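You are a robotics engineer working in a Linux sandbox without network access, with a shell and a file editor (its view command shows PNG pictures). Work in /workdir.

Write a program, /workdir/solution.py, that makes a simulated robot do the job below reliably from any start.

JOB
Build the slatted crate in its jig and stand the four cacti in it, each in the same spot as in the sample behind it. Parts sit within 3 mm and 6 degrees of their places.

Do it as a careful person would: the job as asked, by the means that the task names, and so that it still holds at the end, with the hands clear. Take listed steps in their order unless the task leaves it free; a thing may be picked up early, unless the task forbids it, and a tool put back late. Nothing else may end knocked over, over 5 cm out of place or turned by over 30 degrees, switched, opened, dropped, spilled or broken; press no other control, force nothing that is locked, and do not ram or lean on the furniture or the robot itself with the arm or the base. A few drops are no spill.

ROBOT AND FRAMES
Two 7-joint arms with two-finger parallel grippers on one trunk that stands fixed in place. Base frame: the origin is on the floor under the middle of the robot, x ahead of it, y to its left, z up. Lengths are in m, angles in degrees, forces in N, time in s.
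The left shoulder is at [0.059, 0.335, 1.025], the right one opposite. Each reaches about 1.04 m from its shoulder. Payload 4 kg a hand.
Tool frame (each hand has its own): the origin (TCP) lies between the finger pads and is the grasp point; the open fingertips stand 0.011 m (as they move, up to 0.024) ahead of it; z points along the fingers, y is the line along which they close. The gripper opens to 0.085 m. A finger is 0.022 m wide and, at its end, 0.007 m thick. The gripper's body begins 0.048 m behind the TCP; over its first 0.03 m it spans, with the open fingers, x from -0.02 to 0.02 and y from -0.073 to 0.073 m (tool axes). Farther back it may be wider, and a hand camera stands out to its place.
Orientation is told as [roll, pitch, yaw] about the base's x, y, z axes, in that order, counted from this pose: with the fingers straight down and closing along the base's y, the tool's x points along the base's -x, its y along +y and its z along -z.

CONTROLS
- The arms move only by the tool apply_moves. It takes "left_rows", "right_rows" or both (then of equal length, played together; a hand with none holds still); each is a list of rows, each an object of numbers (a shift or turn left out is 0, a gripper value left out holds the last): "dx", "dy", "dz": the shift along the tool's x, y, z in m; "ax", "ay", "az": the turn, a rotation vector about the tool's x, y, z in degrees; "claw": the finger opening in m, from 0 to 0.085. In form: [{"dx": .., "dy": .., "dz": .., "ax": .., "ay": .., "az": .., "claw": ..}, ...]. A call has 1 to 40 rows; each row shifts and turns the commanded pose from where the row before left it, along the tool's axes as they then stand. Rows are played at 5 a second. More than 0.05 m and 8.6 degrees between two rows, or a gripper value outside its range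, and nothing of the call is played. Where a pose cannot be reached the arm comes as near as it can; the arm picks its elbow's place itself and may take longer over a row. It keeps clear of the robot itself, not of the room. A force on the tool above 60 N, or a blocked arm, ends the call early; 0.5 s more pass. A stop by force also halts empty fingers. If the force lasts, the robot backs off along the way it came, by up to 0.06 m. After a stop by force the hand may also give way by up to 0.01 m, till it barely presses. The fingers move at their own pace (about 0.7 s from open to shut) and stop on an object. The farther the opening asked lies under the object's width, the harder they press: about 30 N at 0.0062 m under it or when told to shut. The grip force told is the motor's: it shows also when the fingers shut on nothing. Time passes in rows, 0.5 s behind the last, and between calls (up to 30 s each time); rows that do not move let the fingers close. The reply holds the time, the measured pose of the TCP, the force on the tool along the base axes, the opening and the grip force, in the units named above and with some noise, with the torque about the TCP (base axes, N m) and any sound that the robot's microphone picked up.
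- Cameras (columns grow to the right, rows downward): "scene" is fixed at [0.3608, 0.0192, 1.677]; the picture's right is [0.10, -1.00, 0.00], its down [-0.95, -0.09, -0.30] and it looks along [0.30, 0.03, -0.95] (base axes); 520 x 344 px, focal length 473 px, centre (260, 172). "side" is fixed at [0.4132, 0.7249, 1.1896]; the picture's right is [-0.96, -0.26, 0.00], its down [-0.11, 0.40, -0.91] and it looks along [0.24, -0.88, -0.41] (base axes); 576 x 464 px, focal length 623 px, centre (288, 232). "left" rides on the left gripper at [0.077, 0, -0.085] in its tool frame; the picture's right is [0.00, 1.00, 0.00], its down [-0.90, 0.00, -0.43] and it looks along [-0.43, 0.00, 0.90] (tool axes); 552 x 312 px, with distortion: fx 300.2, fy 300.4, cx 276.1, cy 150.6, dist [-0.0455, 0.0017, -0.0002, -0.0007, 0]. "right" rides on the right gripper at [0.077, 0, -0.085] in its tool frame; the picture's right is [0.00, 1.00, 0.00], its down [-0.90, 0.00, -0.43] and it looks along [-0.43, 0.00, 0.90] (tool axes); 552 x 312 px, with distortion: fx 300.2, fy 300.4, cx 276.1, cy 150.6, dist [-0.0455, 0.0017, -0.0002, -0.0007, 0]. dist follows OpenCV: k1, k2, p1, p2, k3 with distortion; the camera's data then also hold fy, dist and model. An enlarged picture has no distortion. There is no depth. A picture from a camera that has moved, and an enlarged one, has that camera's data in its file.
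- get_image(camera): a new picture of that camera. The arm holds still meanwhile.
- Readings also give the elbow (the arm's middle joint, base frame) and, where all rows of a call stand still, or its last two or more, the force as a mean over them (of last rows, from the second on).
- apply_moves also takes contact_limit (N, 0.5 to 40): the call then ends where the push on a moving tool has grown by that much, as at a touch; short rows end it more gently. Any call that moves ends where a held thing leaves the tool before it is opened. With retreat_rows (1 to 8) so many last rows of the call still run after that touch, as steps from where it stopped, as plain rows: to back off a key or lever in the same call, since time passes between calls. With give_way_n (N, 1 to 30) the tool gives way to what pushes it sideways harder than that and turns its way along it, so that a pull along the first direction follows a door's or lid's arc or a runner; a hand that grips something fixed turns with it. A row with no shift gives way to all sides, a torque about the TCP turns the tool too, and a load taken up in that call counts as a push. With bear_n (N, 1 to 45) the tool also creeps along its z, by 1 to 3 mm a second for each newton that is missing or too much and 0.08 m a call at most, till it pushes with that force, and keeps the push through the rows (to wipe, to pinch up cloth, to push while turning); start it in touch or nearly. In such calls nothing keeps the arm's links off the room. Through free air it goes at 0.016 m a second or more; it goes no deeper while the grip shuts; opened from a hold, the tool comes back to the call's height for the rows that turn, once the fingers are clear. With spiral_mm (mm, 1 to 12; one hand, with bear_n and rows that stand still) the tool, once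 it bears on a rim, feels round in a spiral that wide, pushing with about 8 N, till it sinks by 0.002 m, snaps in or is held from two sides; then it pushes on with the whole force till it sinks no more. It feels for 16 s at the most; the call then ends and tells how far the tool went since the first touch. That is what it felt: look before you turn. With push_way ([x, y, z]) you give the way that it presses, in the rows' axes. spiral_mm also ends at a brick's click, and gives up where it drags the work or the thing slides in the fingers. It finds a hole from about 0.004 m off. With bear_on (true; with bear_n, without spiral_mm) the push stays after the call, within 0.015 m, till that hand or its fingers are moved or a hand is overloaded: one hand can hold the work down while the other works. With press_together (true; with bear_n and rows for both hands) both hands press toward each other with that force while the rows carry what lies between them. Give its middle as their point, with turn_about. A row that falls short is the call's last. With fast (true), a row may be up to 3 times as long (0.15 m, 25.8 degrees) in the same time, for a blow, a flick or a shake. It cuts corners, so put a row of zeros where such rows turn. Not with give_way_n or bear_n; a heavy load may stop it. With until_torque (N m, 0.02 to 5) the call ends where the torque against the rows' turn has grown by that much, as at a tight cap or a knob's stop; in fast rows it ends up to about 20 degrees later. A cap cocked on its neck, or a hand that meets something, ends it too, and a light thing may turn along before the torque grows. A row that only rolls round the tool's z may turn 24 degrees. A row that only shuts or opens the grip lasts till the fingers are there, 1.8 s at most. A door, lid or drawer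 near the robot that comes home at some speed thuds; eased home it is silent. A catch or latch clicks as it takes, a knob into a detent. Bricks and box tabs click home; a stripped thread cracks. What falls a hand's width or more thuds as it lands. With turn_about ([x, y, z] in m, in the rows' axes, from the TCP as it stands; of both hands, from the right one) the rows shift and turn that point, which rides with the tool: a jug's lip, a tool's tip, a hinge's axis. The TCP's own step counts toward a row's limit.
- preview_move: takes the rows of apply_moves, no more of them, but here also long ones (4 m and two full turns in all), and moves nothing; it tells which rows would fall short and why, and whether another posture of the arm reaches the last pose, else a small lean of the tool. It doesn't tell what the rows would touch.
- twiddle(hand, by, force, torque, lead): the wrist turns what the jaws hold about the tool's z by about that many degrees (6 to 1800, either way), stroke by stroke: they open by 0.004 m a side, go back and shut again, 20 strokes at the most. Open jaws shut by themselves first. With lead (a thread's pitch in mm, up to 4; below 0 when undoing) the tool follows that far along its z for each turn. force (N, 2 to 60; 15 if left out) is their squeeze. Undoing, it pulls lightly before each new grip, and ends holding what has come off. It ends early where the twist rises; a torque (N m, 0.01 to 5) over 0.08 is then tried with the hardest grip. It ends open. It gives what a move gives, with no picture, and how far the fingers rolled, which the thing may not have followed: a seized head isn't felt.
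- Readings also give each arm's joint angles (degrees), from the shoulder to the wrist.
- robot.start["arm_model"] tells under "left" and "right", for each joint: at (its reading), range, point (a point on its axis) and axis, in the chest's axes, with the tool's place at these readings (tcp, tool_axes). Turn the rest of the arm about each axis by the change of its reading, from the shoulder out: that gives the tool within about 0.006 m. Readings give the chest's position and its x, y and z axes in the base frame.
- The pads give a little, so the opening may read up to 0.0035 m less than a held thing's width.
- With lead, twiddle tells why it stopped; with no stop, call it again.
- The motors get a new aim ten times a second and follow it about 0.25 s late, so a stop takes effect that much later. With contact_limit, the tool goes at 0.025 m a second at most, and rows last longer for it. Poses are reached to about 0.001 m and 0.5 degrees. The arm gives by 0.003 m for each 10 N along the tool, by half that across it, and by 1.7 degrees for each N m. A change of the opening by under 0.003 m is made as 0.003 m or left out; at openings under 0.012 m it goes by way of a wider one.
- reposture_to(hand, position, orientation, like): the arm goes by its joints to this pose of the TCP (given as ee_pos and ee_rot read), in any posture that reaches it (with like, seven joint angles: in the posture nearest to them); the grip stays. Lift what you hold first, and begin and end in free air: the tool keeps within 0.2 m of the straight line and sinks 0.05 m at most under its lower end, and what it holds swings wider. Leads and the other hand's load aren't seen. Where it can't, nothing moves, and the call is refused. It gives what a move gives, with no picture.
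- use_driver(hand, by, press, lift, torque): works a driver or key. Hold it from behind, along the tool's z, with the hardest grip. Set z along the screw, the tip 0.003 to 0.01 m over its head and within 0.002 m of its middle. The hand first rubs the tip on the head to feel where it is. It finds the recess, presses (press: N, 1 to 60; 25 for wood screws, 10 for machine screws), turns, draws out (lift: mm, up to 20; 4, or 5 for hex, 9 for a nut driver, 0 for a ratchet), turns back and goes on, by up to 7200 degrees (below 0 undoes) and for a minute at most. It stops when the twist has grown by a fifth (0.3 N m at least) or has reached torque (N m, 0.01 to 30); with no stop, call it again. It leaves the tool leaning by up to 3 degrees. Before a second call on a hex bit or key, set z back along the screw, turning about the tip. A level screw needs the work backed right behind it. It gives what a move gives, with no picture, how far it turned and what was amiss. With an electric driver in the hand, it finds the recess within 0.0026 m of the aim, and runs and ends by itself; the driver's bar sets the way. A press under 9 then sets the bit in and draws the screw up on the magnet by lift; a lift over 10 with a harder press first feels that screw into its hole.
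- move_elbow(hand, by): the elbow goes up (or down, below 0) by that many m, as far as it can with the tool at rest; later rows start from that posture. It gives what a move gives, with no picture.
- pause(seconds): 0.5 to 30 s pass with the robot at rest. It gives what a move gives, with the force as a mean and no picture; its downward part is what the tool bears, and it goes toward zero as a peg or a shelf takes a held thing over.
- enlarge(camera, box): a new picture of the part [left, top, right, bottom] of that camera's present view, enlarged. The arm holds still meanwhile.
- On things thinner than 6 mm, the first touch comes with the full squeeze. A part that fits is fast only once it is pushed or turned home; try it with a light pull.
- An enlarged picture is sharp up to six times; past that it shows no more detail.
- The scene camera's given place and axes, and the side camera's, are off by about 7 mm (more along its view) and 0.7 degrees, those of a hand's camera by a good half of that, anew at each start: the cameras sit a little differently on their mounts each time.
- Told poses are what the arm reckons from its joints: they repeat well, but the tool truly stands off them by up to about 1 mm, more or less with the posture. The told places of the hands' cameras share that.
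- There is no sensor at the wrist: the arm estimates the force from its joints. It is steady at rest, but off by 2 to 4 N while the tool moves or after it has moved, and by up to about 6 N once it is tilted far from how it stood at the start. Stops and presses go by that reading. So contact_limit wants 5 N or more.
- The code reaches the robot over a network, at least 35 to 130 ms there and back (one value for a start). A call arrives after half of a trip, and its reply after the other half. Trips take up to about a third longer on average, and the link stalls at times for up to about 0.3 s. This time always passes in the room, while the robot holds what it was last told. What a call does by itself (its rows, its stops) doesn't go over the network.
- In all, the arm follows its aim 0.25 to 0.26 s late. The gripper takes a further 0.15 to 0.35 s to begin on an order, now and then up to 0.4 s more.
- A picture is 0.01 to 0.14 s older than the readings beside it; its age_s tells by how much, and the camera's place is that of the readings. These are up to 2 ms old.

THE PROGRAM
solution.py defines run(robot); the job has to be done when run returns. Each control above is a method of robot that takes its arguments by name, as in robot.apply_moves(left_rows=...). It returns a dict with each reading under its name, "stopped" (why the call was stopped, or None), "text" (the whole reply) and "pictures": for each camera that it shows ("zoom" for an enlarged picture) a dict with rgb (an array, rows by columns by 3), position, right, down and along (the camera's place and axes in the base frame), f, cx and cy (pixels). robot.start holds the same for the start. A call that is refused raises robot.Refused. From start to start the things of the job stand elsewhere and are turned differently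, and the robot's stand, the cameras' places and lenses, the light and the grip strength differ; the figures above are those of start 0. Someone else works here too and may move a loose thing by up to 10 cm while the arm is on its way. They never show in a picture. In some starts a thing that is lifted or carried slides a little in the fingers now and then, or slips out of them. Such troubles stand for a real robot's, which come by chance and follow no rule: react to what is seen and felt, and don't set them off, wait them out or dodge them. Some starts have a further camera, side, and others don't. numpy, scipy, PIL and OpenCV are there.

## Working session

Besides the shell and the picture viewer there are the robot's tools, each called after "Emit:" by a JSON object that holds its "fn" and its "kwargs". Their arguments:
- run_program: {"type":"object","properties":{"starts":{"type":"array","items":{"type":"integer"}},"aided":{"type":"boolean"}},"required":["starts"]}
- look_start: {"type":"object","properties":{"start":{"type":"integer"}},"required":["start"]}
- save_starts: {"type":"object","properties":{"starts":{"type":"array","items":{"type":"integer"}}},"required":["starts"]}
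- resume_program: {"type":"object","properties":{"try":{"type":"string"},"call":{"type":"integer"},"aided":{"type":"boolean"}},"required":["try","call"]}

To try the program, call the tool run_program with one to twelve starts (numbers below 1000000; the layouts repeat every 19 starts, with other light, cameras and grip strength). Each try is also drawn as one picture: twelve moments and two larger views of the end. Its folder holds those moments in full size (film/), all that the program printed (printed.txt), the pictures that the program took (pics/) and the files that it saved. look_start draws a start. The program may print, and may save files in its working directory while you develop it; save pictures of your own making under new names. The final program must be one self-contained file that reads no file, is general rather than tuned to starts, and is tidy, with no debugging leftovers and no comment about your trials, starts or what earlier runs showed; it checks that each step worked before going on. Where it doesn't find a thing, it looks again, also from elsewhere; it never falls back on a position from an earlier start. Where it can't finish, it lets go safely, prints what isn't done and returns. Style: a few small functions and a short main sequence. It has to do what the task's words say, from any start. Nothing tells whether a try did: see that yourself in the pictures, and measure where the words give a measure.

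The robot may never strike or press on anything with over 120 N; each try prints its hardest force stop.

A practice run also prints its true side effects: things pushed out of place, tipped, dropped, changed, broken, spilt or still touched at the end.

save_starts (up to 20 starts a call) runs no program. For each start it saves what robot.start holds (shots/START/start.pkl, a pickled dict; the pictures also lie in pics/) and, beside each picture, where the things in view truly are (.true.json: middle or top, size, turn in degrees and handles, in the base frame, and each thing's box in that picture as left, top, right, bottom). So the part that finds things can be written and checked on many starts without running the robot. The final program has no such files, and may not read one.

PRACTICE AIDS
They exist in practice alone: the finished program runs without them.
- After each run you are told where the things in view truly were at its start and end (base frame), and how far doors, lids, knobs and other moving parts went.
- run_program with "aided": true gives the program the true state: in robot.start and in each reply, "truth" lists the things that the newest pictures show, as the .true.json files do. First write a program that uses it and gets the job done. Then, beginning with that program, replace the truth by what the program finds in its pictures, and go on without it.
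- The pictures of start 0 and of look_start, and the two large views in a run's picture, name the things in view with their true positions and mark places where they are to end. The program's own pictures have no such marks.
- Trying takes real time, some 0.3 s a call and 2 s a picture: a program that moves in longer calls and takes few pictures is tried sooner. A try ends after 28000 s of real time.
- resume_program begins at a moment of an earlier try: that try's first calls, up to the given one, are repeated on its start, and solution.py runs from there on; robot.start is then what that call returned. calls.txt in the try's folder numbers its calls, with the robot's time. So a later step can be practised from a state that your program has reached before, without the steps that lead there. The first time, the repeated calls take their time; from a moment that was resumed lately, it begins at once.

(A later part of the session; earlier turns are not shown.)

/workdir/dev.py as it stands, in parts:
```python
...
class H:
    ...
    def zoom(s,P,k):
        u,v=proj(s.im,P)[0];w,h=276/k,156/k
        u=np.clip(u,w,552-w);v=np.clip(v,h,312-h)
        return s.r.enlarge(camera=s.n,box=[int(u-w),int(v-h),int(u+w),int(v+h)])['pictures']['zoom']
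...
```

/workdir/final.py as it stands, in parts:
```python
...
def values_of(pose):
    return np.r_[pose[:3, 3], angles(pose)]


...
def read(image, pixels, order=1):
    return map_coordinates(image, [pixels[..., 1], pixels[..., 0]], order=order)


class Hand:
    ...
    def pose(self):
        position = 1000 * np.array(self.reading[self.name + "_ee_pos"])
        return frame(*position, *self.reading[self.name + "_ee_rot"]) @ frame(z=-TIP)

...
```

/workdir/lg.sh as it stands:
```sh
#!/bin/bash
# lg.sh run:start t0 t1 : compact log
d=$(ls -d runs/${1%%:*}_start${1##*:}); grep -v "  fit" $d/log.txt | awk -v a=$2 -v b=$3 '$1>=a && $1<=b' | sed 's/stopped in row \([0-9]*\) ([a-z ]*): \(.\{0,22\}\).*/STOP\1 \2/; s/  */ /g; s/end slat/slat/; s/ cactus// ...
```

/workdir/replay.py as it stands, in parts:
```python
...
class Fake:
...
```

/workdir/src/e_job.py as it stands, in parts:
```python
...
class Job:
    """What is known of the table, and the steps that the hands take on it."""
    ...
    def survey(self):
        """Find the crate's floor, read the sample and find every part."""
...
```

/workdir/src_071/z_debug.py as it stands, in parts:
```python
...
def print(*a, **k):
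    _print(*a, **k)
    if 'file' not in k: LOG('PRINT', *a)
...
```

```bash
cd /workdir && cat src/b_vision.py && cat src/d_survey.py
```

```text
# ---------------------------------------------------------------- fitting models to pictures
# A model is a function of a view and a pose. It gives pairs of an image and of edge pieces
# (in the thing's own frame) at which that image falls by about 1 toward the outside.

def fall(image, pixels, gap):
    """How much an image falls across a table of pixels; for one in colour, how much it changes either way."""
    inner, outer = (cv2.remap(image, np.float32(pixels + by), None, cv2.INTER_LINEAR) for by in (-gap, gap))
    return norm(inner - outer, axis=2) if image.ndim == 3 else inner - outer


def wooden(pieces):
    return lambda view, pose: [(view.white / 45, pieces)]


def shaded(pieces):
    """Wooden edges that may lie in deep shade: only their contrast counts."""
    return lambda view, pose: [(view.shades.min(axis=2) / 0.4, pieces)]


def fingertips(opening):
    """The long edges of the dark fingertips, as their own hand's camera sees them."""
    inner, outer = opening / 2 - 0.3, opening / 2 + 6.5
    lines = [(4, 16, inner), (7, 4, outer), (16, 4, -inner), (4, 7, -outer)]
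    pieces = np.concatenate([moved(frame(pitch=-90), edges([(a, y), (b, y)], 11, False, 0.25)) for a, b, y in lines])
    return lambda view, pose: [(-view.shades.max(axis=2), pieces)]


def wireframe(boxes):
    """The visible edges of a wooden thing made of boxes, in any pose; those of its outline count twice."""
    boxes = np.array(boxes, float)
    lines = [line for low, high in boxes for line in itertools.permutations(lattice(*zip(low, high)), 2)]
    pieces = np.concatenate([pieces_of(a, b, 2.5) for a, b in lines if (a != b).sum() == 1 and norm(a - b) > 2])
    forward = (pieces[:, 1] > pieces[:, 0]).any(axis=1)

    def model(view, pose):
        eye = carry(inv(pose), [view.pose[:3, 3]])[0]
        outward = np.cross(pieces[:, 0] - eye, pieces[:, 1] - pieces[:, 0])
        inner = struck(boxes, eye, pieces[:, 0] + 0.3 * outward / norm(outward, axis=1, keepdims=True))
        covered = struck(boxes + [[0.1], [-0.1]], eye, pieces[:, 0], 1)
        return [(1.3 * view.colours["pale"], pieces[~inner]), (view.shades / 0.45, pieces[forward & ~covered])]
    return model


def traced(views, model, pose):
    """The model's edges that each view can see: view, image, points, and 1 mm outward in pixels."""
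    for view in views:
        for image, pieces in model(view, pose):
            pieces = pieces[view.sees(carry(pose, pieces[:, 0]))]
            if len(pieces):
                along = np.diff(view.pixels(moved(pose, pieces)), axis=1)[:, 0]
                outward = along[:, ::-1] * [-1, 1] / norm(along, axis=1, keepdims=True)
                yield view, image, pieces[:, 0], outward * view.scale(pose[:3, 3])


def agreement(traces, poses):
    """For each pose, the share of the model's edges that the pictures bear out."""
    total, count = np.zeros(len(poses)), 1
    for view, image, points, outward in traces:
        pixels = view.pixels(carry(poses, points))
        gap = outward * max(1.3, 1.3 / norm(outward[0]))
        total += np.clip(fall(image, pixels, gap), -0.3, 1).sum(axis=1)
        count += len(points)
    return total / count


def matched(traces, pose, span):
    """The steepest fall of the image within a span across each edge piece."""
    matches = []
    for view, image, points, outward in traces:
        scale = norm(outward[0])
        offsets = np.linspace(-1, 1, 25) * max(span, 1.5 / scale)
        pixels = view.pixels(carry(pose, points))
        line = pixels[:, None] + offsets[:, None] * outward[:, None]
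        falls = fall(image, line, outward[:, None] * max(0.35, 1 / scale))
        peak = falls.max(axis=1)
        crest = np.clip(falls - 0.8 * peak[:, None], 0, None) + 1e-9
        found = pixels + outward * (crest @ offsets / crest.sum(axis=1))[:, None]
        weight = ramp(peak, 0.1, 0.5) * (falls[:, [0, -1]].max(axis=1) < 0.9 * peak) * min(1.0, scale / 2)
        matches.append((view, points, found, outward * weight[:, None] / scale ** 2))
    return matches


def adjusted(matches, place, spread, start, tolerance):
    """The values, each within about its spread, for which place(values, view) fits the matches."""
    def misfit(shares):
        gaps = [((view.pixels(carry(place(shares * spread, view), points)) - found) * across).sum(axis=1)
                for view, points, found, across in matches]
        gaps = np.concatenate(gaps + [[]]) / tolerance
        return np.r_[np.sign(gaps) * np.sqrt(np.log1p(gaps ** 2)), 4 * shares]
    return least_squares(misfit, start / spread, max_nfev=25).x * spread


def locate(views, model, guess, spread, pivot=None):
    """The pose near the guess that fits best, and its agreement.

    The spread bounds the shifts and turns, which are taken in the pivot's frame."""
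    pivot = guess if pivot is None else pivot
    spread, local = np.maximum(spread, 0.01), inv(pivot) @ guess

    def place(values, view=None):
        return pivot @ frames(values) @ local

    traces = list(traced(views, model, guess))
    if not traces:
        return guess, 0.0
    points = carry(local, np.concatenate([trace[2] for trace in traces]))
    levers = [norm(np.delete(points, axis, axis=1), axis=1).mean() for axis in range(3)]
    grain = max(1.0, 1.2 / max(norm(trace[3][0]) for trace in traces))
    steps = grain * np.r_[1, 1, 1, np.degrees(1 / np.array(levers))]
    grid = lattice(*[step * np.arange(-count, count + 1) for step, count in zip(steps, spread // steps)])
    grid = grid[np.argsort(norm(grid / spread, axis=1) * CHANCE.random(len(grid)))[:25000]]
    few = [(view, image, points[::len(points) // 90 + 1], outward[::len(points) // 90 + 1])
           for view, image, points, outward in traces]
    scores = np.concatenate([agreement(few, place(some)) for some in np.array_split(grid, len(grid) // 500 + 1)])
    values = grid[np.argmax(scores - 0.02 * norm(grid / spread, axis=1))]
    for span in (1.6, 1.0, 0.7):
        traces = list(traced(views, model, place(values)))
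        values = adjusted(matched(traces, place(values), span), place, spread, values, 0.3 * span * grain)
    return place(values), agreement(traces, place(values[None]))[0]


# ---------------------------------------------------------------- surveying the table

# A pattern lists a colour, its weight, and the points over a thing's foot that show it.
JIG_LOOK = [("board", 1, ring(61, 78, 6)), ("white", 1, ring(42, 56, 16)), ("table", 0.5, ring(76, 96, 0))]
SLAT_RACK_LOOK = [("board", 1, ring(105, 52, 5)), ("table", 1, ring(118, 65, 0)),
                  ("board", 0.5, lattice([-80, -40, 0, 40, 80], [-18, 18], [5]))]
SIDE_RACK_LOOK = [("board", 1, ring(46, 73, 5)[:15]), ("table", 1, ring(58, 86, 0)[:15]),
                  ("table", -1, ring(25, 60, 60)), ("board", -1, ring(20, 50, 55)), ("green", -1, ring(25, 60, 65)),
                  ("white", 0.5, lattice([-25, 23], [-58, 58], [73]))]
SAMPLE_LOOK = [("green", 1, lattice([-17.5, 17.5], [-23, 23], [46, 54, 62])), ("green", -1, ring(50, 58, 50)),
               ("table", -1, ring(50, 58, 50)), ("white", 0.5, lattice([-42, 42], [-58, 58], [59]))]
PLANT_LOOK = [("green", 1, axis(36, 43, 50)), ("green", -1, ring(24, 24, 40))]
BARE_LOOK = [("table", 1, np.r_[ring(26, 26, 0), ring(12, 12, 0)])]


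def evidence(views, pattern, places):
    """How well the views show a pattern at each of some places, which are spots or poses."""
    total = 0
    for colour, weight, points in pattern:
        shown, seen = 0, 0.2
        for view in views:
            pixels = view.pixels(places[:, None] + points if places.ndim == 2 else carry(places, points))
            free = read(view.free, pixels, order=0)
            shown, seen = shown + free * read(view.colours[colour], pixels), seen + free
        total = total + weight * (shown / seen).mean(axis=1)
    return total / sum(max(weight, 0) for _, weight, _ in pattern)


def table_spots(step):
    return lattice(np.arange(480, 980, step), np.arange(-480, 420, step), [TABLE])


def find_fixture(views, pattern, taken):
    """Where a jig or rack stands on the table, away from the poses taken, and how clear that is."""
    spots = table_spots(8)
    for pose in taken:
        spots = spots[norm(spots - pose[:3, 3], axis=1) > 120]
    spots = spots[evidence(views, pattern, spots).argmax()] + lattice(*[np.arange(-8, 9, 2)] * 2, [0])
    scores = evidence(views, pattern, spots)
    return frame(*spots[scores.argmax()]), scores.max()


def find_sample(views, crate):
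    """Roughly where the sample stands behind the jig."""
    spots = crate[:3, 3] + lattice(np.arange(100, 320, 3), np.arange(-200, 200, 3), [22])
    best = (-np.inf, None)
    for yaw in range(-42, 43, 6):
        pattern = [(colour, weight, carry(frame(yaw=yaw), points)) for colour, weight, points in SAMPLE_LOOK]
        scores = evidence(views, pattern, spots)
        if scores.max() > best[0]:
            best = (scores.max(), frame(*spots[scores.argmax()], yaw=yaw))
    return best[1]


def reconcile(views, model, rough, spread):
    """The mean of the poses in which two views show a thing, and its agreement; both views are set right by it."""
    poses, scores = zip(*[locate([view], model, rough, spread) for view in views])
    mean = frames(np.mean([values_of(pose) for pose in poses], axis=0))
    for view, pose in zip(views, poses):
        view.pose = mean @ inv(pose) @ view.pose
    return mean, min(scores) * (mismatch(*poses)[0] < 14)


def best_order(scores):
    """The kinds, hole by hole, that suit a table of scores best, and their lead over the next best order."""
    totals = {order: sum(row[kind] for row, kind in zip(scores, order)) for order in itertools.permutations(KINDS)}
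    first, second = sorted(totals, key=totals.get, reverse=True)[:2]
    return first, totals[first] - totals[second]


def likely_spots(views, spots, count):
    """The spots at which something slim and green stands, the clearest first."""
    scores, found = evidence(views, PLANT_LOOK, spots), []
    while len(found) < count and scores.max() > 0.3:
        found.append(spots[scores.argmax()])
        scores[norm(spots - found[-1], axis=1) < 25] = 0
    return found


def fit_cactus(views, kind, spot, within):
    """The best pose of this kind of cactus standing near a spot, and its agreement."""
    yaws, model = [0] if kind.turns is ALL_ROUND else range(0, 360, 45), cactus_model(kind)
    fits = [locate(views, model, frame(*spot, yaw=yaw), [within, within, 0, 0, 0, 24]) for yaw in yaws]
    pose, _ = max(fits, key=lambda fit: fit[1])
    score = np.mean([locate([view], model, pose, (0.4 * within, 0.4 * within, 0, 0, 0, 0))[1] for view in views])
    colours = [(colour, weight, carry(pose, points) - pose[:3, 3]) for colour, weight, points in crown(kind)]
    colours.append((kind.pot, 1, lattice([-11], [-5, 0, 5], [10, 19])))
    return pose, (score + evidence(views, colours, pose[None, :3, 3])[0]) / 2


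def likely_poses(views, part, spots, count):
    """The poses near the spots, standing, leaning or lying, that look most like a part."""
    def likeness(middles):
        return evidence(views, part.look, middles.reshape(-1, 4, 4) @ inv(part.middle)).reshape(middles.shape[:-2])

    spots = spots[evidence(views, [(part.look[0][0], 1, axis(0))], spots) > 0.75]
    if not len(spots):
        return []
    rolls = CHANCE.choice([-90, -90, -65, -35, 0, 35, 65, 90, 90] if part.flat else [5, 30, 55, 75, 90, 90], 30000)
    poses = frames(np.c_[CHANCE.choice(spots, len(rolls)), rolls, 0 * rolls, CHANCE.uniform(0, 360, len(rolls))])
    poses = poses @ frames(lattice(*[[0]] * 5, CHANCE.choice(part.turns, len(rolls))))
    poses = poses[np.argsort(-likeness(poses))[:count]]
    for size in np.geomspace(5, 0.8, 16):
        tried = poses[:, None] @ frames(np.r_[[[0] * 6], CHANCE.normal(0, size, (59, 6))] * [1, 1, 1, 2, 2, 2])
        scores = likeness(tried)
        poses = tried[np.arange(len(poses)), scores.argmax(axis=1)]
    scores = scores.max(axis=1)
    return list(poses[np.argsort(-scores)[:(scores > 0.3).sum()]] @ inv(part.middle))


def vouched(views, part, pose, scores):
    """The mean of the views' scores for a pose, by how much of the part each can see; less for what none sees."""
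    seen = np.array([view.sees(carry(pose, part.bulk[:, :3])) for view in views])
    return seen.mean(axis=1) @ scores / max(seen.mean(axis=1).sum(), 1.5) * seen.any(axis=0).mean()


def fit_standing(views, part, guess):
    """The best pose of a wooden part that stands upright near a guess, and its agreement."""
    pose = part.resting(frames(values_of(guess @ part.middle) * [1, 1, 1, 0, 0, 1]) @ inv(part.middle), TABLE + 12)
    for spread in ((20, 14, 16, 0, 0, 7), (20, 2, 3, 0, 3, 3)):
        pose, _ = locate(views, part.model, pose, spread)
    return pose, vouched(views, part, pose, [part.standing(view, pose, (3, 2, 0, 0, 0, 2))[1] for view in views])


def fit_lying(views, part, guess):
    """The best pose of a part close to a guess, and its agreement; the views need not quite agree on where it is."""
    pose, joint = locate(views, part.shape, guess, (3, 3, 3, 7, 4, 4 if part.flat else 25), guess @ part.middle)
    single = [locate([view], part.shape, pose, (3, 3, 0, 0, 0, 2), frame(*part.centre(pose)))[1] for view in views]
    return pose, vouched(views, part, pose, (2 * np.array(single) + joint) / 3)


def fit_fallen(views, part, guess):
    """The best pose of a part that stands, leans or lies near a guess, and its agreement."""
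    spots, tried = part.centre(guess) + lattice(*[np.arange(-24, 25, 3)] * 2, np.arange(-15, 13, 3)), []
    for pose in [guess] + likely_poses(views, part, spots, 40):
        if len(tried) < 8 and all(part.apart(pose, other) > 8 for other in tried):
            tried.append(pose)
    best = max((fit_lying(views, part, pose) for pose in tried), key=lambda fit: fit[1])
    fits = [fit_standing(views, part, pose) for pose in (guess, guess @ frame(yaw=180), best[0]) if part.flat]
    if any(score > 0.58 for _, score in fits):
        return max(fits, key=lambda fit: fit[1])
    for level, flip in itertools.product((True, False), part.flips):
        x, y, _, roll, _, yaw = values_of(best[0] @ part.middle)
        pose = frame(x, y, TABLE + 18, 90 * np.sign(roll), 0, yaw) @ inv(part.middle) if level else best[0]
        rough, _ = locate(views, part.shape, pose @ flip, (10, 16, 21, 0, 0, 0))
        best = max(best, fit_lying(views, part, rough), key=lambda fit: fit[1])
    return best


def fit_held(views, part, expected, pivot):
    """The best pose of a part that may have slid or turned between the fingertips (the pivot), and its agreement."""
    fits, wide = [], lattice([0, -11, 11, -22, 22] if part.flat else [0], [0, -11, 11, -22, 22, -33, 33])
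    for changes in (wide[:3], wide[3:]):
        guesses = [pivot @ frame(x, pitch=turn) @ inv(pivot) @ expected for x, turn in changes]
        fits += [locate(views, part.outline, guess, part.wobble, pivot) for guess in guesses]
        pose, score = max(fits, key=lambda fit: fit[1] - 0.005 * sum(mismatch(fit[0], expected)))
        if score > 0.52:
            break
    return pose, score


def fit_floor(view, guess):
    """The pose in which a camera that is not yet set right shows the crate's floor, and its agreement."""
    floor = wooden(FLOOR_EDGES)
    roughs = [locate([view], floor, raised(guess, height), [24, 24, 0, 0, 0, 6])[0] for height in range(-20, 21, 10)]
    return max((locate([view], floor, rough, [4, 4, 14, 1, 1, 1]) for rough in roughs), key=lambda fit: fit[1])


def calibrate(hand, crate):
    """Learn how the hand's camera sits on its mount, from the crate's floor and the fingers; gives the floor's pose."""
    matches, tips = [], {}
    hand.other.rest()
    for yaw, pitch, distance in ((0, -12, 290), (90, 10, 260), (270, 0, 270), (180, 25, 250),
                                 (135, 15, 300), (45, 0, 310), (0, 0, 250)):
        hand.move(hand.aiming(crate[:3, 3], distance, yaw * hand.side, pitch), opening=AJAR)
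        view = hand.look(carry(crate, FLOOR_EDGES[:, 0]), 20)
        tips[view.with_fingers()] = hand.pose
        pose, score = fit_floor(view, crate)
        if score > 0.7:
            matches += matched(traced([view], wooden(FLOOR_EDGES), pose), pose, 0.7)
        if len(matches) == 4:
            break
    if len(matches) < 3:
        raise Stuck("the crate's floor cannot be made out")

    def place(values, view):
        return view.pose @ inv(view.told @ frames(values[:6])) @ tips.get(view, crate @ frames(values[6:]))

    values, spread = np.zeros(12), np.array([12, 12, 25, 2, 2, 2, 30, 30, 0.3, 0.1, 0.1, 10])
    for tolerance in (10, 2):
        values = adjusted(matches, place, spread, values, tolerance)
    for view in tips:
        pose, _ = locate([view], fingertips(hand.opening), place(values, view), [0, 3, 0, 0, 0, 0])
        matches += matched(traced([view], fingertips(hand.opening), pose), pose, 0.7)
    for tolerance in (2, 0.4):
        values = adjusted(matches, place, spread, values, tolerance)
    hand.mount = frames(values[:6])
    return crate @ frames(values[6:])
```

```bash
cd /workdir && cat replay.py && cat t113.py && cat src/z_debug.py && ls tests && cat tests/drag.py && cat runs/074_start246/printed.txt && cat runs/074_start244/printed.txt
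```

```text
# offline: feed a try's saved pictures to the program; moves are taken as perfect
import sys, json, glob, pickle, os
exec(open(os.environ.get('SRC', 'final.py')).read())
np.set_printoptions(precision=2, suppress=True, linewidth=200)
class Done(Exception): pass
class Fake:
    Refused = Done
    def __init__(s, run):
        s.dir = glob.glob('runs/' + run.replace(':', '*_start'))[0]
        s.start = pickle.load(open('shots/%s/start.pkl' % run.split(':')[1], 'rb'))
        s.ids = sorted(int(os.path.basename(f).split('_')[0]) for f in glob.glob(s.dir + '/pics/*zoom.png')); s.at = 0
    def pic(s, n):
        j = json.load(open('%s/pics/%03d_zoom.json' % (s.dir, n))); j['rgb'] = cv2.imread('%s/pics/%03d_zoom.png' % (s.dir, n))[..., ::-1]; return j
def told(j):
    t = np.eye(4); t[:3, :3] = Rotation.from_matrix(np.column_stack([j[k] for k in ('right', 'down', 'along')])).as_matrix(); t[:3, 3] = 1000 * np.array(j['position']); return t
def _pose(s): return s._pose if hasattr(s, '_pose') else frame(*1000 * np.array(s.reading[s.name + '_ee_pos']), *s.reading[s.name + '_ee_rot']) @ frame(z=-TIP)
Hand.pose = property(_pose); Hand.opening = property(lambda s: getattr(s, '_open', 6.2))
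def _move(s, goal, step=30, opening=None, **k): s._pose = s.aim = goal; return True
Hand.move = _move
def _rest(s): s._pose = s.aim = frame(450, 360 * s.side, 1020, yaw=20 * s.side)
Hand.rest = _rest
def _look(s, points=None, margin=12):
    r = s.robot
    if r.at >= len(r.ids): raise Done()
    n = r.ids[r.at]; r.at += 1; j = r.pic(n); p = told(j) @ inv(s.camera)
    if mismatch(p, s.pose)[0] > 12 and getattr(r, 'strict', True): print('  (picture', n, s.name, 'is off by', '%.0f' % mismatch(p, s.pose)[0], ')')
    s._pose = p; v = View(j, s.mount, [(h.pose, h.opening) for h in (s, s.other)]); v.id = n; return v
Hand.look = _look
def seek(job, *ids): job.hands[0].robot.ids = list(ids); job.hands[0].robot.at = 0; job.hands[0].robot.strict = False
def place(hand, n): hand._pose = told(hand.robot.pic(n)) @ inv(hand.camera)
_loc = locate; VERB = [False]
def locate(views, model, guess, spread, pivot=None):
    p, s = _loc(views, model, guess, spread, pivot); who = sys._getframe(1).f_code.co_name
    if VERB[0] and who in VERB[0]: print('   ', who, [getattr(v, 'id', 0) for v in views], values_of(p), '%.2f' % s)
    return p, s
exec(open('replay.py').read())
job = Job(Fake('070:233')); job.crate, job.sample, mounts, parts = pickle.load(open('cal233.pkl', 'rb'))
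for h, m in zip(job.hands, mounts): h.mount = m
job.parts = [(Side if n == 'side' else Slat)(n, p, s) for n, p, s in parts[:8]]
for s in job.sides: s.pose = job.crate @ s.seat; s.done = True
part = job.parts[2]; L, R = job.hands
for n in (420, 422, 436, 438, 446):
    t = told(L.robot.pic(n)); print(n, values_of(t @ inv(L.camera)))
VERB[0] = ('judge', 'sight')
def show(views, name):
    ims = []
    for v in views:
        im = cv2.resize(v.rgb[..., ::-1].astype('u1'), None, fx=2, fy=2, interpolation=cv2.INTER_CUBIC)
        for pose, col in ((job.crate @ part.seat, (0, 255, 0)), (part.pose, (0, 0, 255))):
            for tr in traced([v], part.model, pose):
                for p in v.pixels(carry(pose, tr[2])): cv2.circle(im, tuple(int(round(x)) for x in 2 * p + .5), 1, col, -1)
        ims.append(im)
    cv2.imwrite(name, np.vstack(ims))
for ids, hs, op in (((420, 422), (L, R), 13), ((436, 438), (L, R), 6)):
    for k in range(3):
        part.pose = job.crate @ part.seat; part.done = False
        for h, n in zip(hs, ids): place(h, n)
        hs[0]._open = op; seek(job, *ids)
        views = [job.sight(h, part.spheres(), walls=False)[0] for h in hs]
        try: job.judge(views, part)
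        except Lost as e: print(e)
        print(ids, part.done, values_of(inv(job.crate @ part.seat) @ part.pose))
    show(views, 'v/j%d.png' % ids[0])


# ======== debug wrapper (not part of the final file)
import pickle, time, traceback, os
_log = open('log.txt', 'w'); _n = [0]; _truth = {}; _t = [0.0]; _pic = [0]
np.set_printoptions(precision=1, suppress=True, linewidth=200)
def LOG(*a):
    print('%5.0f' % _t[0], *a, file=_log); _log.flush()
def _six(p): return np.r_[p[:3, 3], angles(p)]
class _Robot:
    def __init__(s, r): s.r = r; s.start = r.start; s.Refused = r.Refused; s.calls = 0; s.note(r.start)
    def note(s, o):
        if 'time' in o: _t[0] = o['time']
        if 'truth' in o:
            _truth['now'] = o['truth']
            for x in o['truth']:
                if 'cactus' in x['name']:
                    c = 1000 * np.array(x['centre']); old = _truth.get(x['name']); _truth[x['name']] = c
                    if old is not None and norm(old - c) > 4 and x['foot_top_z'][0] < 0.735: LOG('MOVED', x['name'], old, c, 'tilt', x['tilt'])
    def __getattr__(s, name):
        def call(**k):
            try: o = getattr(s.r, name)(**k)
            except Exception as e:
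                LOG('REFUSED', name, str(e)[:300]); raise
            s.calls += 1; s.note(o); _pic[0] = s.calls
            if name not in ('enlarge', 'pause'):
                h = 'left' if 'left_rows' in k or k.get('hand') == 'left' else 'right'
                head = ' | '.join(l for l in o['text'].split('\n') if l.strip() and not l.startswith(('time', 'left_', 'right_', 'chest', 'left joints', 'right joints')))
                if name != 'apply_moves' or o['stopped'] or 'contact_limit' in k or 'bear_n' in k or 'claw' in k[h + '_rows'][0] and 'dx' not in k[h + '_rows'][0] or len(head) > 60:
                    LOG('  #%d' % s.calls, name[:5], h[0], k.get('contact_limit', ''), (1000 * np.array(o[h + '_ee_pos'])), 'F', o[h + '_wrist_force'], 'w %.1f' % (1000 * o[h + '_gripper_width']), 'g', o[h + '_grasp_force'], o['stopped'] or '', head[:400], o[h + '_joint angles'] if 'reach' in head else '')
            return o
        return call
_View = View.__init__
def _vi(s, *a):
    _View(s, *a); s.id = _pic[0]; s._hands = a[2]
View.__init__ = _vi
def _dump(v): return dict(id=v.id, told=v.told, pose=v.pose.copy(), f=v.f, centre=v.centre, free=np.packbits(v.free), hands=v._hands, screens=v.screens)
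_rec = []; _extra = []
_locate = locate
def locate(views, model, guess, spread, pivot=None):
    t = time.time(); pose, score = _locate(views, model, guess, spread, pivot)
    import sys
    f = sys._getframe(1); who = f.f_code.co_name
    if who == '<listcomp>' and f.f_back.f_code.co_name != 'fit_cactus': f = f.f_back; who = f.f_code.co_name
    if who == 'fit_held': who = 'measure'
    if who == 'standing': f = f.f_back; who = f.f_code.co_name if f.f_code.co_name != '<listcomp>' else 'fit_standing'
    if who not in ('fit_cactus', 'calibrate', 'fit_standing', 'fit_fallen', 'fit_lying', 'fit_floor', '<genexpr>') and f.f_back.f_code.co_name != 'fit_floor' and f.f_back.f_code.co_name != 'fit_cactus':
        part = f.f_locals.get('part'); part = f.f_locals.get('side', part); isp = part is not None and model in (part.model, part.outline, part.shape)
        pv = guess if pivot is None else pivot
        extra = ''
        if isp and 'now' in _truth:
            mid = carry(pose, [(0, 0, 0)])[0]; key = part.name.split()[0] if 'cactus' in part.name else part.name
            c = [x for x in _truth['now'] if key in x['name'] and 'dresser' not in x['name']]
            if c:
                x = min(c, key=lambda x: norm(1000 * np.array(x['centre'][:2]) - mid[:2]))
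                extra = 'true %s top %.0f yaw %s tilt %s' % (1000 * np.array(x['centre']), 1000 * x['foot_top_z'][1], x['yaw'], x['tilt'])
        LOG('  L%d' % len(_rec), who[:7], [v.id for v in views], part.name if isp else 'marks', 'd', _six(inv(pv) @ pose @ inv(guess) @ pv), '%.2f' % score, _six(pose) if isp else '', extra)
        _rec.append(dict(views=[_dump(v) for v in views], guess=guess, pose=pose, spread=spread, pivot=pivot, name=part.name if isp else 'marks',
                         traces=[(tr[0].id, tr[0].pixels(carry(pose, tr[2])).astype('f4')) for tr in traced(views, model, pose)], truth=_truth.get('now')))
    return pose, score
_fit = fit_cactus; _fits = []
def fit_cactus(views, kind, spot, w):
    name = [k for k in KINDS if KINDS[k] is kind][0]
    r = _fit(views, kind, spot, w); r[1] > 0.4 and LOG('  fit', [v.id for v in views], spot[:2], name, _six(r[0])[[0, 1, 5]], '%.2f' % r[1])
    _fits.append(dict(views=[_dump(v) for v in views], spot=spot, name=name, truth=_truth.get('now'))); return r
_best = best_plan
def best_plan(hands, part, *a, **k):
    t = time.time(); p = _best(hands, part, *a, **k)
    LOG('plan', part.name, *(('%.1f' % p.cost, p.hand.name, p.hand.turn_of(part.pose @ p.grip.pose), p.hand.turn_of(p.goal @ p.grip.pose), p.grip.width, p.goal[:3, 3]) if p else [None]), '%.1fs' % (time.time() - t)); return p
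_resc = Job.best_rescue
def _resc2(job, part, place):
    global best_plan
    t = time.time(); keep = best_plan; best_plan = _best; r = _resc(job, part, place); best_plan = keep
    if r and r[2].hand is r[0]: LOG('rescue direct', r[0].name, 'w', r[1].width, _six(part.pose @ r[1].pose), 'to', _six(r[2].goal @ r[1].pose))
    elif r:
        m = meeting(r[0], r[1], r[2].grip, place)[0]
        LOG('rescue', r[0].name, 'w', r[1].width, _six(part.pose @ r[1].pose), 'meet', _six(m @ r[1].pose), _six(m @ r[2].grip.pose), '%.1fs' % (time.time() - t))
    else: LOG('rescue None')
    return r
Job.best_rescue = _resc2
def _near(part, p):
    key = part.name.split()[0] if 'cactus' in part.name else part.name
    c = [x for x in _truth.get('now', []) if key in x['name'] and 'dresser' not in x['name']]
    if not c or p is None: return ''
    x = min(c, key=lambda x: norm(1000 * np.array(x['centre']) - (p @ part.middle)[:3, 3]))
    return 'mid %s tilt %.0f true %s tilt %s' % ((p @ part.middle)[:3, 3], np.degrees(np.arccos(np.clip(p[2, 2], -1, 1))), 1000 * np.array(x['centre']), x['tilt'])
def _wrapfit(name):
    f = globals()[name]
    def g(views, part, guess):
        p, s = f(views, part, guess); LOG('fallen', name[4:], 'X%d' % len(_extra), part.name, (guess @ part.middle)[:3, 3], _near(part, p), '%.2f' % s)
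        _extra.append(dict(name=part.name, how=name, guess=guess, spot=(guess @ part.middle)[:3, 3], pose=p, views=[_dump(v) for v in views], truth=_truth.get('now'))); return p, s
    globals()[name] = g
_wrapfit('fit_fallen')
_leads = Job.leads
def _leads2(s, part):
    _extra.append(dict(name=part.name, how='leads', scan=[_dump(v) for v in s.views], earlier=[_dump(v) for v in s.before if hasattr(v, 'id')], first=[_dump(v) for v in s.first_views if hasattr(v, 'id')], truth=_truth.get('now'), state=pickle.dumps(_state(s))))
    LOG('leads X%d' % (len(_extra) - 1), [(x['name'][-10:], x['centre'], x['tilt']) for x in _truth.get('now', []) if x['tilt'] > 3 and 'dresser' not in x['name']])
    return _leads(s, part)
Job.leads = _leads2
def _wrap(name):
    f = globals()[name]
    def g(*a):
        r = f(*a); LOG(name, *[(_six(x) if getattr(x, 'shape', 0) == (4, 4) else x) for x in (r if isinstance(r, tuple) else [r])]); return r
    globals()[name] = g
for _k in ('find_fixture', 'find_sample', 'best_order', 'calibrate', 'fit_floor'): _wrap(_k)
_print = print
def print(*a, **k):
    _print(*a, **k)
    if 'file' not in k: LOG('PRINT', *a)
import copy
_states = {}
def _bare(r): return {k: v for k, v in r.items() if k not in ('pictures', 'truth')}
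def _state(job):
    hs = []
    for h in job.hands:
        lens = copy.copy(h.lens); lens.rgb = lens.shades = lens.colours = lens.free = None; lens.white = lens.white.astype('u1') * 0
        hs.append(dict(name=h.name, reading=_bare(h.reading), side=h.side, aim=h.aim, shoulder=h.shoulder, mount=h.mount, camera=h.camera, lens=dict(lens.__dict__)))
    return dict(hands=hs, start=_bare(job.hands[0].robot.start), crate=job.crate, sample=job.sample,
                parts=[(type(p).__name__, p.name, p.pose, p.seat, p.done) for p in job.parts], fixtures=job.fixtures)
_go_at = Job.go_at
def _go(s, part):
    if 'views' not in _states: _states['views'] = pickle.dumps([(cv2.imencode('.jpg', v.rgb.astype('u1'), [1, 97])[1].tobytes(), _dump(v)) for v in s.first_views])
    n = s.hands[0].robot.calls; _states[n] = pickle.dumps(_state(s)); LOG('state', n, part.name)
    return _go_at(s, part)
Job.go_at = _go
def _restore(robot, blob):
    st = pickle.loads(blob); job = Job.__new__(Job); robot.start = st['start']; robot.calls = _CALL; job.hands = []
    for d in st['hands']:
        h = Hand.__new__(Hand); h.__dict__.update(d); h.robot = robot; h.load = None
        h.lens = View.__new__(View); h.lens.__dict__.update(d['lens']); job.hands.append(h)
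    job.hands = tuple(job.hands); job.hands[0].other, job.hands[1].other = job.hands[::-1]
    job.crate, job.sample, job.views, job.parts, job.fixtures = st['crate'], st['sample'], [], [], st.get('fixtures'); job.first_views = []
    for jpg, v in pickle.loads(_VIEWS) if '_VIEWS' in globals() else []:
        t = v['told']; job.first_views.append(View(dict(rgb=cv2.imdecode(np.frombuffer(jpg, 'u1'), 1), right=t[:3, 0], down=t[:3, 1], along=t[:3, 2], position=t[:3, 3] / 1000, f=v['f'], cx=v['centre'][0] + .5, cy=v['centre'][1] + .5), inv(t) @ v['pose'], v['hands']))
    job.views = job.first_views; job.before = []
    if job.first_views and job.first_views[0].pose[0, 3] > job.first_views[2].pose[0, 3]: job.first_views = job.first_views[2:] + job.first_views[:2]
    for cls, name, pose, seat, done in st['parts']:
        p = Cactus(name.split()[0], seat) if cls == 'Cactus' else globals()[cls](name, pose, seat)
        p.pose, p.done = pose, done; job.parts.append(p)
    job.fixtures = _regrow(job.fixtures)
    if job.fixtures is None:
        y = job.crate[1, 3]; job.fixtures = [shifted(job.crate, JIG_BULK), shifted(frame(683, y + 185, TABLE), SLAT_RACK_BULK), shifted(frame(752, y - 195, TABLE), SIDE_RACK_BULK)]
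    return job
def _regrow(fx):
    if fx is None or len(fx[0]) == len(JIG_BULK): return fx
    old = [np.r_[block((-68, -85, -12), (68, 85, -12), 10)], block((-109, -57, 5), (109, 57, 5), 10), block((-49, -78, 5), (49, 78, 5), 10)]; out = []
    for f, o, n in zip(fx, old, (JIG_BULK, SLAT_RACK_BULK, SIDE_RACK_BULK)):
        a, b = o[:, :3], f[:len(o), :3]; R = Rotation.align_vectors(b - b.mean(0), a - a.mean(0))[0].as_matrix(); T = np.eye(4); T[:3, :3] = R; T[:3, 3] = b.mean(0) - R @ a.mean(0); out.append(shifted(T, n))
    return out
_run = run
def run(robot):
    t = time.time()
    try: _run(_Robot(robot))
    except Exception:
        LOG(traceback.format_exc()); raise
    finally:
        pickle.dump(dict(rec=_rec, fits=_fits, states=_states, extra=_extra), open('rec.pkl', 'wb')); LOG('real time %.0f' % (time.time() - t))
_end = _run
def _run(robot):
    _end(robot)
    seen = {}
    for r in _rec:
        for x in r['truth'] or []:
            if 'side' in x['name'] or 'floor' in x['name']: seen[(x['name'], x['centre'][0] > 0.68 and 'side' in x['name'])] = x
    LOG('END', [(x['name'][-5:], x['centre'], x['tilt']) for x in seen.values()])
drag.py
drops.py
drops2.py
first.py
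first3.py
flat.py
flat2.py
go_on.py
hook.py
post.py
probe211.py
r227.py
r230.py
redo.py
rest.py
settle.py
spiral.py
stress.py
stress2.py
stress3.py
survey.py
t.py
def _true(job, part):
    job.glance(); key = 'crate side' if isinstance(part, Side) else 'end slat'
    x = max([x for x in _truth['now'] if key in x['name']], key=lambda x: x['tilt']); LOG('TRUE', x['centre'], x['yaw'], x['tilt']); return x
def _topple(job, part, where, roll):
    plan = job.fetch(part, [(where, 0.0)]); h = plan.hand
    job.ferry(h, part, raised(where, 40)); foot = frame(*where[:2, 3], part.lowest(where), yaw=angles(where)[2])
    h.move(foot @ frame(z=4, roll=roll) @ inv(foot) @ where @ inv(part.held), 4); h.grip(24); h.move(h.aim @ frame(z=40), 5); h.move(h.hanging(raised(h.aim, 40)))
def _try(job, part):
    x = _true(job, part); c = 1000 * np.array(x['centre'])
    guess = frame(*c, 90, 0, x['yaw'] + 90) @ inv(part.middle)
    pose, s = fit_fallen(job.close_up(c, 60 if isinstance(part, Slat) else 90), part, guess); part.pose = part.resting(pose)
    LOG('rescue?', job.best_rescue(part, carry(job.crate, [(-60, -130, 180)])[0]) is not None)
    try: job.drag(part)
    except Lost as e: LOG('PRINT', e)
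    _true(job, part)
_bt = best_touch
def best_touch(hands, part, shift, sp):
    h, p = _bt(hands, part, shift, sp); LOG('TOUCH', shift[:2, 3], h and (h.name, _six(p))); return h, p
def _run(robot):
    first = robot.start; job = _restore(robot, _STATE)
    for h in job.hands: h.reading = first; h.aim = h.pose
    job.install(job.parts[0])
    slat = job.parts[2]; _topple(job, slat, job.crate @ frame(0, 71, -2.5), -32); _try(job, slat)
    side = job.parts[1]; _topple(job, side, job.crate @ frame(72, 0, 50, yaw=-90), -25); _try(job, side)
end slat: it slipped out of the fingers
end slat: it is not where it was seen
end slat: the fingers did not get hold of it
end slat: the fingers did not get hold of it
end slat: it had to be drawn clear
end slat: the fingers did not get hold of it
end slat: the fingers did not get hold of it
end slat: the fingers did not get hold of it
end slat: the fingers did not get hold of it
end slat: the fingers did not get hold of it
end slat: the fingers did not get hold of it
end slat: the fingers did not get hold of it
end slat: the fingers did not get hold of it
end slat: the fingers did not get hold of it
end slat: the fingers did not get hold of it
end slat: the fingers did not get hold of it
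end slat: the fingers did not get hold of it
end slat: the fingers did not get hold of it
end slat: the fingers did not get hold of it
end slat: the fingers did not get hold of it
Stopped, as the end slat could not be put in its place. Not done: end slat, end slat, end slat, end slat, end slat, barrel cactus, column cactus, cluster cactus, saguaro cactus.
end slat: it slipped out of the fingers
end slat: it is not where it was seen
end slat: there is no room to take it
end slat: there is no room to take it
end slat: it had to be drawn clear
end slat: there is no room to take it
end slat: there is no room to take it
end slat: there is no room to take it
end slat: there is no room to take it
end slat: the fingers did not get hold of it
end slat: there is no room to take it
end slat: there is no room to take it
end slat: there is no room to take it
end slat: there is no room to take it
end slat: there is no room to take it
end slat: there is no room to take it
end slat: there is no room to take it
end slat: there is no room to take it
end slat: there is no room to take it
end slat: there is no room to take it
Stopped, as the end slat could not be put in its place. Not done: end slat, barrel cactus, column cactus, cluster cactus, saguaro cactus.
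```

```bash
cd /workdir && cat t112.py; cat tests/go_on.py; cat tests/r230.py; ls runs/074_start246 | head; grep -n "" runs/074_start246/calls.txt | sed -n 340,420p
```

```text
exec(open('replay.py').read())
job = Job(Fake('070:233')); VERB[0] = ('read_sample', 'find_rack')
try: job.survey()
except (Stuck, Done) as e: print('stuck', e)
print(values_of(job.crate), [values_of(h.mount) for h in job.hands])
pickle.dump((job.crate, job.sample, [h.mount for h in job.hands], [(p.name, p.pose, p.seat) for p in job.parts]), open('cal233.pkl', 'wb'))

def _run(robot):
    first = robot.start
    job = _restore(robot, _STATE)
    for h in job.hands:
        h.reading = first; h.aim = h.pose
    for part in [p for p in job.parts if not p.done][:N]:
        job.install(part)
    for h in job.hands: h.rest()
class _Enough(Exception): pass
_search = Job.search
def _search2(s, part):
    if _t[0] > LIMIT: raise _Enough()
    return _search(s, part)
Job.search = _search2
def _run(robot):
    first = robot.start
    job = _restore(robot, _STATE)
    for h in job.hands:
        h.reading = first; h.aim = h.pose
    g = Job.glance
    def once(s): Job.glance = g; return s.first_views[:2]
    Job.glance = once
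    try: job.install(job.parts[0])
    except _Enough: pass
LIMIT = 1000
calls.txt
film
film.png
pics
printed.txt
solution.py
340:340 511.1 s apply_moves
341:341 513.5 s apply_moves
342:342 514.6 s pause
343:343 514.7 s enlarge
344:344 515.8 s apply_moves
345:345 518.2 s apply_moves
346:346 519.8 s apply_moves
347:347 521.6 s apply_moves
348:348 523.2 s apply_moves
349:349 525.4 s apply_moves
350:350 527.0 s apply_moves
351:351 528.0 s apply_moves
352:352 533.8 s apply_moves
353:353 534.8 s apply_moves
354:354 535.8 s apply_moves
355:355 538.5 s apply_moves
356:356 539.6 s apply_moves
357:357 540.7 s pause
358:358 540.8 s enlarge
359:359 541.9 s pause
360:360 542.0 s enlarge
361:361 543.1 s pause
362:362 543.2 s enlarge
363:363 544.4 s pause
364:364 544.5 s enlarge
365:365 545.7 s apply_moves
366:366 548.3 s apply_moves
367:367 549.3 s apply_moves
368:368 555.1 s apply_moves
369:369 557.6 s apply_moves
370:370 558.7 s pause
371:371 558.8 s enlarge
372:372 559.8 s apply_moves
373:373 562.5 s apply_moves
374:374 563.5 s apply_moves
375:375 565.9 s apply_moves
376:376 572.1 s apply_moves
377:377 573.1 s apply_moves
378:378 574.3 s pause
379:379 574.4 s enlarge
380:380 575.5 s pause
381:381 575.6 s enlarge
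382:382 576.7 s apply_moves
383:383 578.3 s apply_moves
384:384 579.3 s apply_moves
385:385 580.3 s apply_moves
386:386 582.0 s apply_moves
387:387 583.1 s apply_moves
388:388 584.3 s pause
389:389 584.4 s enlarge
390:390 585.5 s pause
391:391 585.6 s enlarge
392:392 588.0 s apply_moves
393:393 590.0 s apply_moves
394:394 591.0 s apply_moves
395:395 592.0 s apply_moves
396:396 594.0 s apply_moves
397:397 595.0 s apply_moves
398:398 596.1 s pause
399:399 596.2 s enlarge
400:400 597.4 s pause
401:401 597.5 s enlarge
402:402 598.5 s apply_moves
403:403 601.7 s apply_moves
404:404 602.7 s apply_moves
405:405 609.3 s apply_moves
406:406 610.3 s apply_moves
407:407 611.4 s pause
408:408 611.6 s enlarge
409:409 616.9 s apply_moves
410:410 623.3 s apply_moves
411:411 624.3 s apply_moves
412:412 625.3 s apply_moves
413:413 627.9 s apply_moves
414:414 628.9 s apply_moves
415:415 630.0 s pause
416:416 630.1 s enlarge
417:417 631.3 s pause
418:418 631.4 s enlarge
419:419 632.5 s pause
420:420 632.6 s enlarge
```

```bash
cd /workdir && sed -n 600,700p runs/074_start244/calls.txt | cut -c1-150; cat lg2.py
```

```text
600 960.6 s apply_moves
601 961.7 s apply_moves
602 962.8 s pause
603 962.9 s enlarge
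604 964.0 s pause
605 964.1 s enlarge
606 966.5 s apply_moves
607 968.5 s apply_moves
608 969.5 s apply_moves
609 970.5 s apply_moves
610 972.7 s apply_moves
611 973.7 s apply_moves
612 974.9 s pause
613 975.0 s enlarge
614 976.1 s pause
615 976.2 s enlarge
616 977.2 s apply_moves
617 980.8 s apply_moves
618 981.9 s apply_moves
619 988.5 s apply_moves
620 989.5 s apply_moves
621 990.6 s pause
622 990.7 s enlarge
623 996.5 s apply_moves
624 1003.0 s apply_moves
625 1004.0 s apply_moves
626 1005.0 s apply_moves
627 1007.8 s apply_moves
628 1009.0 s apply_moves
629 1010.1 s pause
630 1010.2 s enlarge
631 1011.4 s pause
632 1011.5 s enlarge
633 1012.6 s pause
634 1012.7 s enlarge
635 1013.9 s pause
636 1014.0 s enlarge
637 1016.2 s apply_moves
638 1017.8 s apply_moves
639 1018.8 s apply_moves
640 1019.8 s apply_moves
641 1021.5 s apply_moves
642 1022.5 s apply_moves
643 1023.6 s pause
644 1023.7 s enlarge
645 1024.9 s pause
646 1025.0 s enlarge
647 1026.0 s apply_moves
648 1027.6 s apply_moves
649 1028.6 s apply_moves
650 1029.7 s apply_moves
651 1031.3 s apply_moves
652 1032.3 s apply_moves
653 1033.4 s pause
654 1033.5 s enlarge
655 1034.7 s pause
656 1034.8 s enlarge
657 1037.3 s apply_moves
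658 1039.3 s apply_moves
659 1040.3 s apply_moves
660 1041.4 s apply_moves
661 1043.6 s apply_moves
662 1044.6 s apply_moves
663 1045.7 s pause
664 1045.8 s enlarge
665 1046.9 s pause
666 1047.0 s enlarge
667 1048.1 s apply_moves
668 1051.7 s apply_moves
669 1052.8 s apply_moves
670 1059.4 s apply_moves
671 1060.4 s apply_moves
672 1061.5 s pause
673 1061.6 s enlarge
674 1067.7 s apply_moves
675 1074.1 s apply_moves
676 1075.2 s apply_moves
677 1076.2 s apply_moves
678 1079.0 s apply_moves
679 1080.0 s apply_moves
680 1081.1 s pause
681 1081.2 s enlarge
682 1082.4 s pause
683 1082.5 s enlarge
684 1083.6 s pause
685 1083.7 s enlarge
686 1084.8 s pause
687 1085.0 s enlarge
688 1087.2 s apply_moves
689 1088.8 s apply_moves
690 1089.8 s apply_moves
691 1090.8 s apply_moves
692 1092.4 s apply_moves
693 1093.5 s apply_moves
694 1094.6 s pause
695 1094.7 s enlarge
696 1095.8 s pause
697 1095.9 s enlarge
698 1097.0 s apply_moves
699 1098.6 s apply_moves
700 1099.6 s apply_moves
# compact log with only the best of each group of measure fits
import sys,re,subprocess
out=subprocess.run(['./lg.sh']+sys.argv[1:4]+['L[0-9]* sight\\|lean'],capture_output=True,text=True).stdout.split('\n'); buf=[]
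def flush():
    if buf: print(re.sub(r' measure \[\d+, \d+\]',' m%d'%len(buf),max(buf,key=lambda l:float(l.split('] ')[2].split()[0])))); buf.clear()
for l in out:
    if ' measure ' in l:
        if buf and buf[0].split('] ')[0].split('[')[1]!=l.split('] ')[0].split('[')[1]: flush()
        buf.append(l)
    else: flush(); print(l.replace('the force on the tool',''))
```

```bash
cd /workdir && cat > mkstate.py <<'E'
# mkstate.py run:start n_slats_done : rebuild the job's state from the try's survey pictures
exec(open('replay.py').read())
import io
run_, n_done = sys.argv[1], int(sys.argv[2])
job = Job(Fake(run_)); job.survey()
for p in job.parts[:n_done]: p.pose = job.crate @ p.seat; p.done = True
def _bare(r): return {k: v for k, v in r.items() if k not in ('pictures', 'truth')}
hs = []
for h in job.hands:
    lens = copy.copy(h.lens); lens.rgb = lens.shades = lens.colours = lens.free = None; lens.white = lens.white.astype('u1') * 0
    hs.append(dict(name=h.name, reading=_bare(h.reading), side=h.side, aim=h.aim, shoulder=h.shoulder, mount=h.mount, camera=h.camera, lens=dict(lens.__dict__)))
st = dict(hands=hs, start=_bare(job.hands[0].robot.start), crate=job.crate, sample=job.sample, parts=[(type(p).__name__, p.name, p.pose, p.seat, p.done) for p in job.parts], fixtures=job.fixtures)
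def dump(v, k):
    hands = [(job.first_views[k // 2 * 2 + i].told @ inv(job.hands[i].camera), 6.2) for i in (0, 1)]
    return dict(id=v.id, told=v.told, pose=v.pose.copy(), f=v.f, centre=v.centre, hands=hands)
views = pickle.dumps([(cv2.imencode('.jpg', v.rgb.astype('u1'), [1, 97])[1].tobytes(), dump(v, k)) for k, v in enumerate(job.first_views)])
pickle.dump(dict(states={0: pickle.dumps(st), 'views': views}), open(job.hands[0].robot.dir + '/rec.pkl', 'wb'))
print(values_of(job.crate), values_of(job.sample), [(p.name, p.pose[:2, 3]) for p in job.parts])
print([(f[:, :2].min(0), f[:, :2].max(0)) for f in job.fixtures])
E
(python3 mkstate.py 074:246 3 & python3 mkstate.py 074:244 7; wait); python3 - <<'E'
import json,glob,os
for r,lo,hi in (('074_start246',330,460),('074_start244',650,780)):
    print(r,[int(os.path.basename(f)[:3]) for f in sorted(glob.glob(f'/workdir/runs/{r}/pics/*zoom.png')) if os.path.basename(f)[3]=='_' and lo<int(os.path.basename(f)[:3])<hi])
    c=[l.split() for l in open(f'/workdir/runs/{r}/calls.txt')]
    z=[int(x[0]) for x in c if x[-1]=='enlarge']; ids=sorted(int(os.path.basename(f).split('_')[0]) for f in glob.glob(f'/workdir/runs/{r}/pics/*zoom.png'))
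    print([(a,b) for a,b in zip(z,ids) if lo<b<hi])
E
```

```text
  (picture 160 left is off by 79 )
  (picture 163 right is off by 79 )
  (picture 172 left is off by 76 )
  (picture 174 right is off by 77 )
  (picture 204 left is off by 195 )
  (picture 206 right is off by 196 )
  (picture 214 left is off by 599 )
  (picture 229 right is off by 247 )
  (picture 231 left is off by 338 )
  (picture 242 right is off by 245 )
  (picture 244 left is off by 189 )
  (picture 252 right is off by 437 )
  (picture 266 left is off by 353 )
  (picture 268 right is off by 176 )
  (picture 277 left is off by 125 )
  (picture 279 left is off by 146 )
  (picture 287 right is off by 426 )
  (picture 301 right is off by 366 )
  (picture 303 left is off by 301 )
  (picture 316 right is off by 263 )
  (picture 318 left is off by 360 )
  (picture 326 left is off by 45 )
  (picture 328 right is off by 44 )
  (picture 336 right is off by 261 )
  (picture 159 left is off by 114 )
  (picture 161 right is off by 114 )
  (picture 170 left is off by 118 )
  (picture 172 right is off by 118 )
  (picture 203 left is off by 214 )
  (picture 205 right is off by 214 )
  (picture 213 left is off by 488 )
  (picture 228 right is off by 263 )
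  (picture 230 left is off by 349 )
  (picture 240 right is off by 269 )
  (picture 243 left is off by 327 )
  (picture 252 right is off by 287 )
  (picture 254 left is off by 190 )
  (picture 263 right is off by 385 )
  (picture 277 right is off by 289 )
  (picture 279 left is off by 257 )
  (picture 290 right is off by 280 )
  (picture 293 left is off by 300 )
  (picture 298 left is off by 335 )
  (picture 312 right is off by 274 )
  (picture 314 right is off by 240 )
  (picture 322 left is off by 367 )
  (picture 335 right is off by 237 )
  (picture 338 left is off by 432 )
  (picture 346 left is off by 26 )
  (picture 348 right is off by 27 )
  (picture 356 right is off by 304 )
[678.06  59.78 748.07  -0.01  -0.01   0.25] [829.08 107.54 770.07   0.     0.     5.48] [('side', array([627.45,  59.58])), ('side', array([728.65,  60.02])), ('end slat', array([678.31,   1.79])), ('end slat', array([677.81, 117.79])), ('end slat', array([678.31,   1.79])), ('end slat', array([677.8 , 117.79])), ('end slat', array([678.3,   1.8])), ('end slat', array([742.25, 282.2 ])), ('barrel cactus', array([578.8, 112.8])), ('column cactus', array([ 613.66, -124.39])), ('cluster cactus', array([601.35,  -1.74])), ('saguaro cactus', array([ 583.5 , -207.82]))]
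[(array([607.69, -27.52]), array([748.44, 147.08])), (array([573.11, 185.21]), array([797.81, 306.52])), (array([ 698.8 , -215.24]), array([803.47, -52.81]))]
074_start246 [336, 350, 352, 357, 359, 366, 368, 378, 380, 387, 403, 405, 407, 409, 417, 425, 427, 435, 438, 446, 448, 455]
[(295, 336), (308, 350), (310, 352), (315, 357), (317, 359), (323, 366), (325, 368), (334, 378), (336, 380), (343, 387), (358, 403), (360, 405), (362, 407), (364, 409), (371, 417), (379, 425), (381, 427), (389, 435), (391, 438), (399, 446), (401, 448), (408, 455)]
074_start244 [657, 659, 667, 670, 677, 685, 687, 689, 691, 699, 701, 710, 712, 720, 722, 729, 737, 740, 742, 744, 752, 754, 762, 764, 772, 774]
[(603, 657), (605, 659), (613, 667), (615, 670), (622, 677), (630, 685), (632, 687), (634, 689), (636, 691), (644, 699), (646, 701), (654, 710), (656, 712), (664, 720), (666, 722), (673, 729), (681, 737), (683, 740), (685, 742), (687, 744), (695, 752), (697, 754), (705, 762), (707, 764), (715, 772), (717, 774)]Traceback (most recent call last):
  File "/workdir/mkstate.py", line 18, in <module>
    print(values_of(job.crate), values_of(job.sample), [(p.name, p.pose[:2, 3]) for p in job.parts])
                                                                 ~~~~~~^^^^^^^
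TypeError: 'NoneType' object is not subscriptable
```

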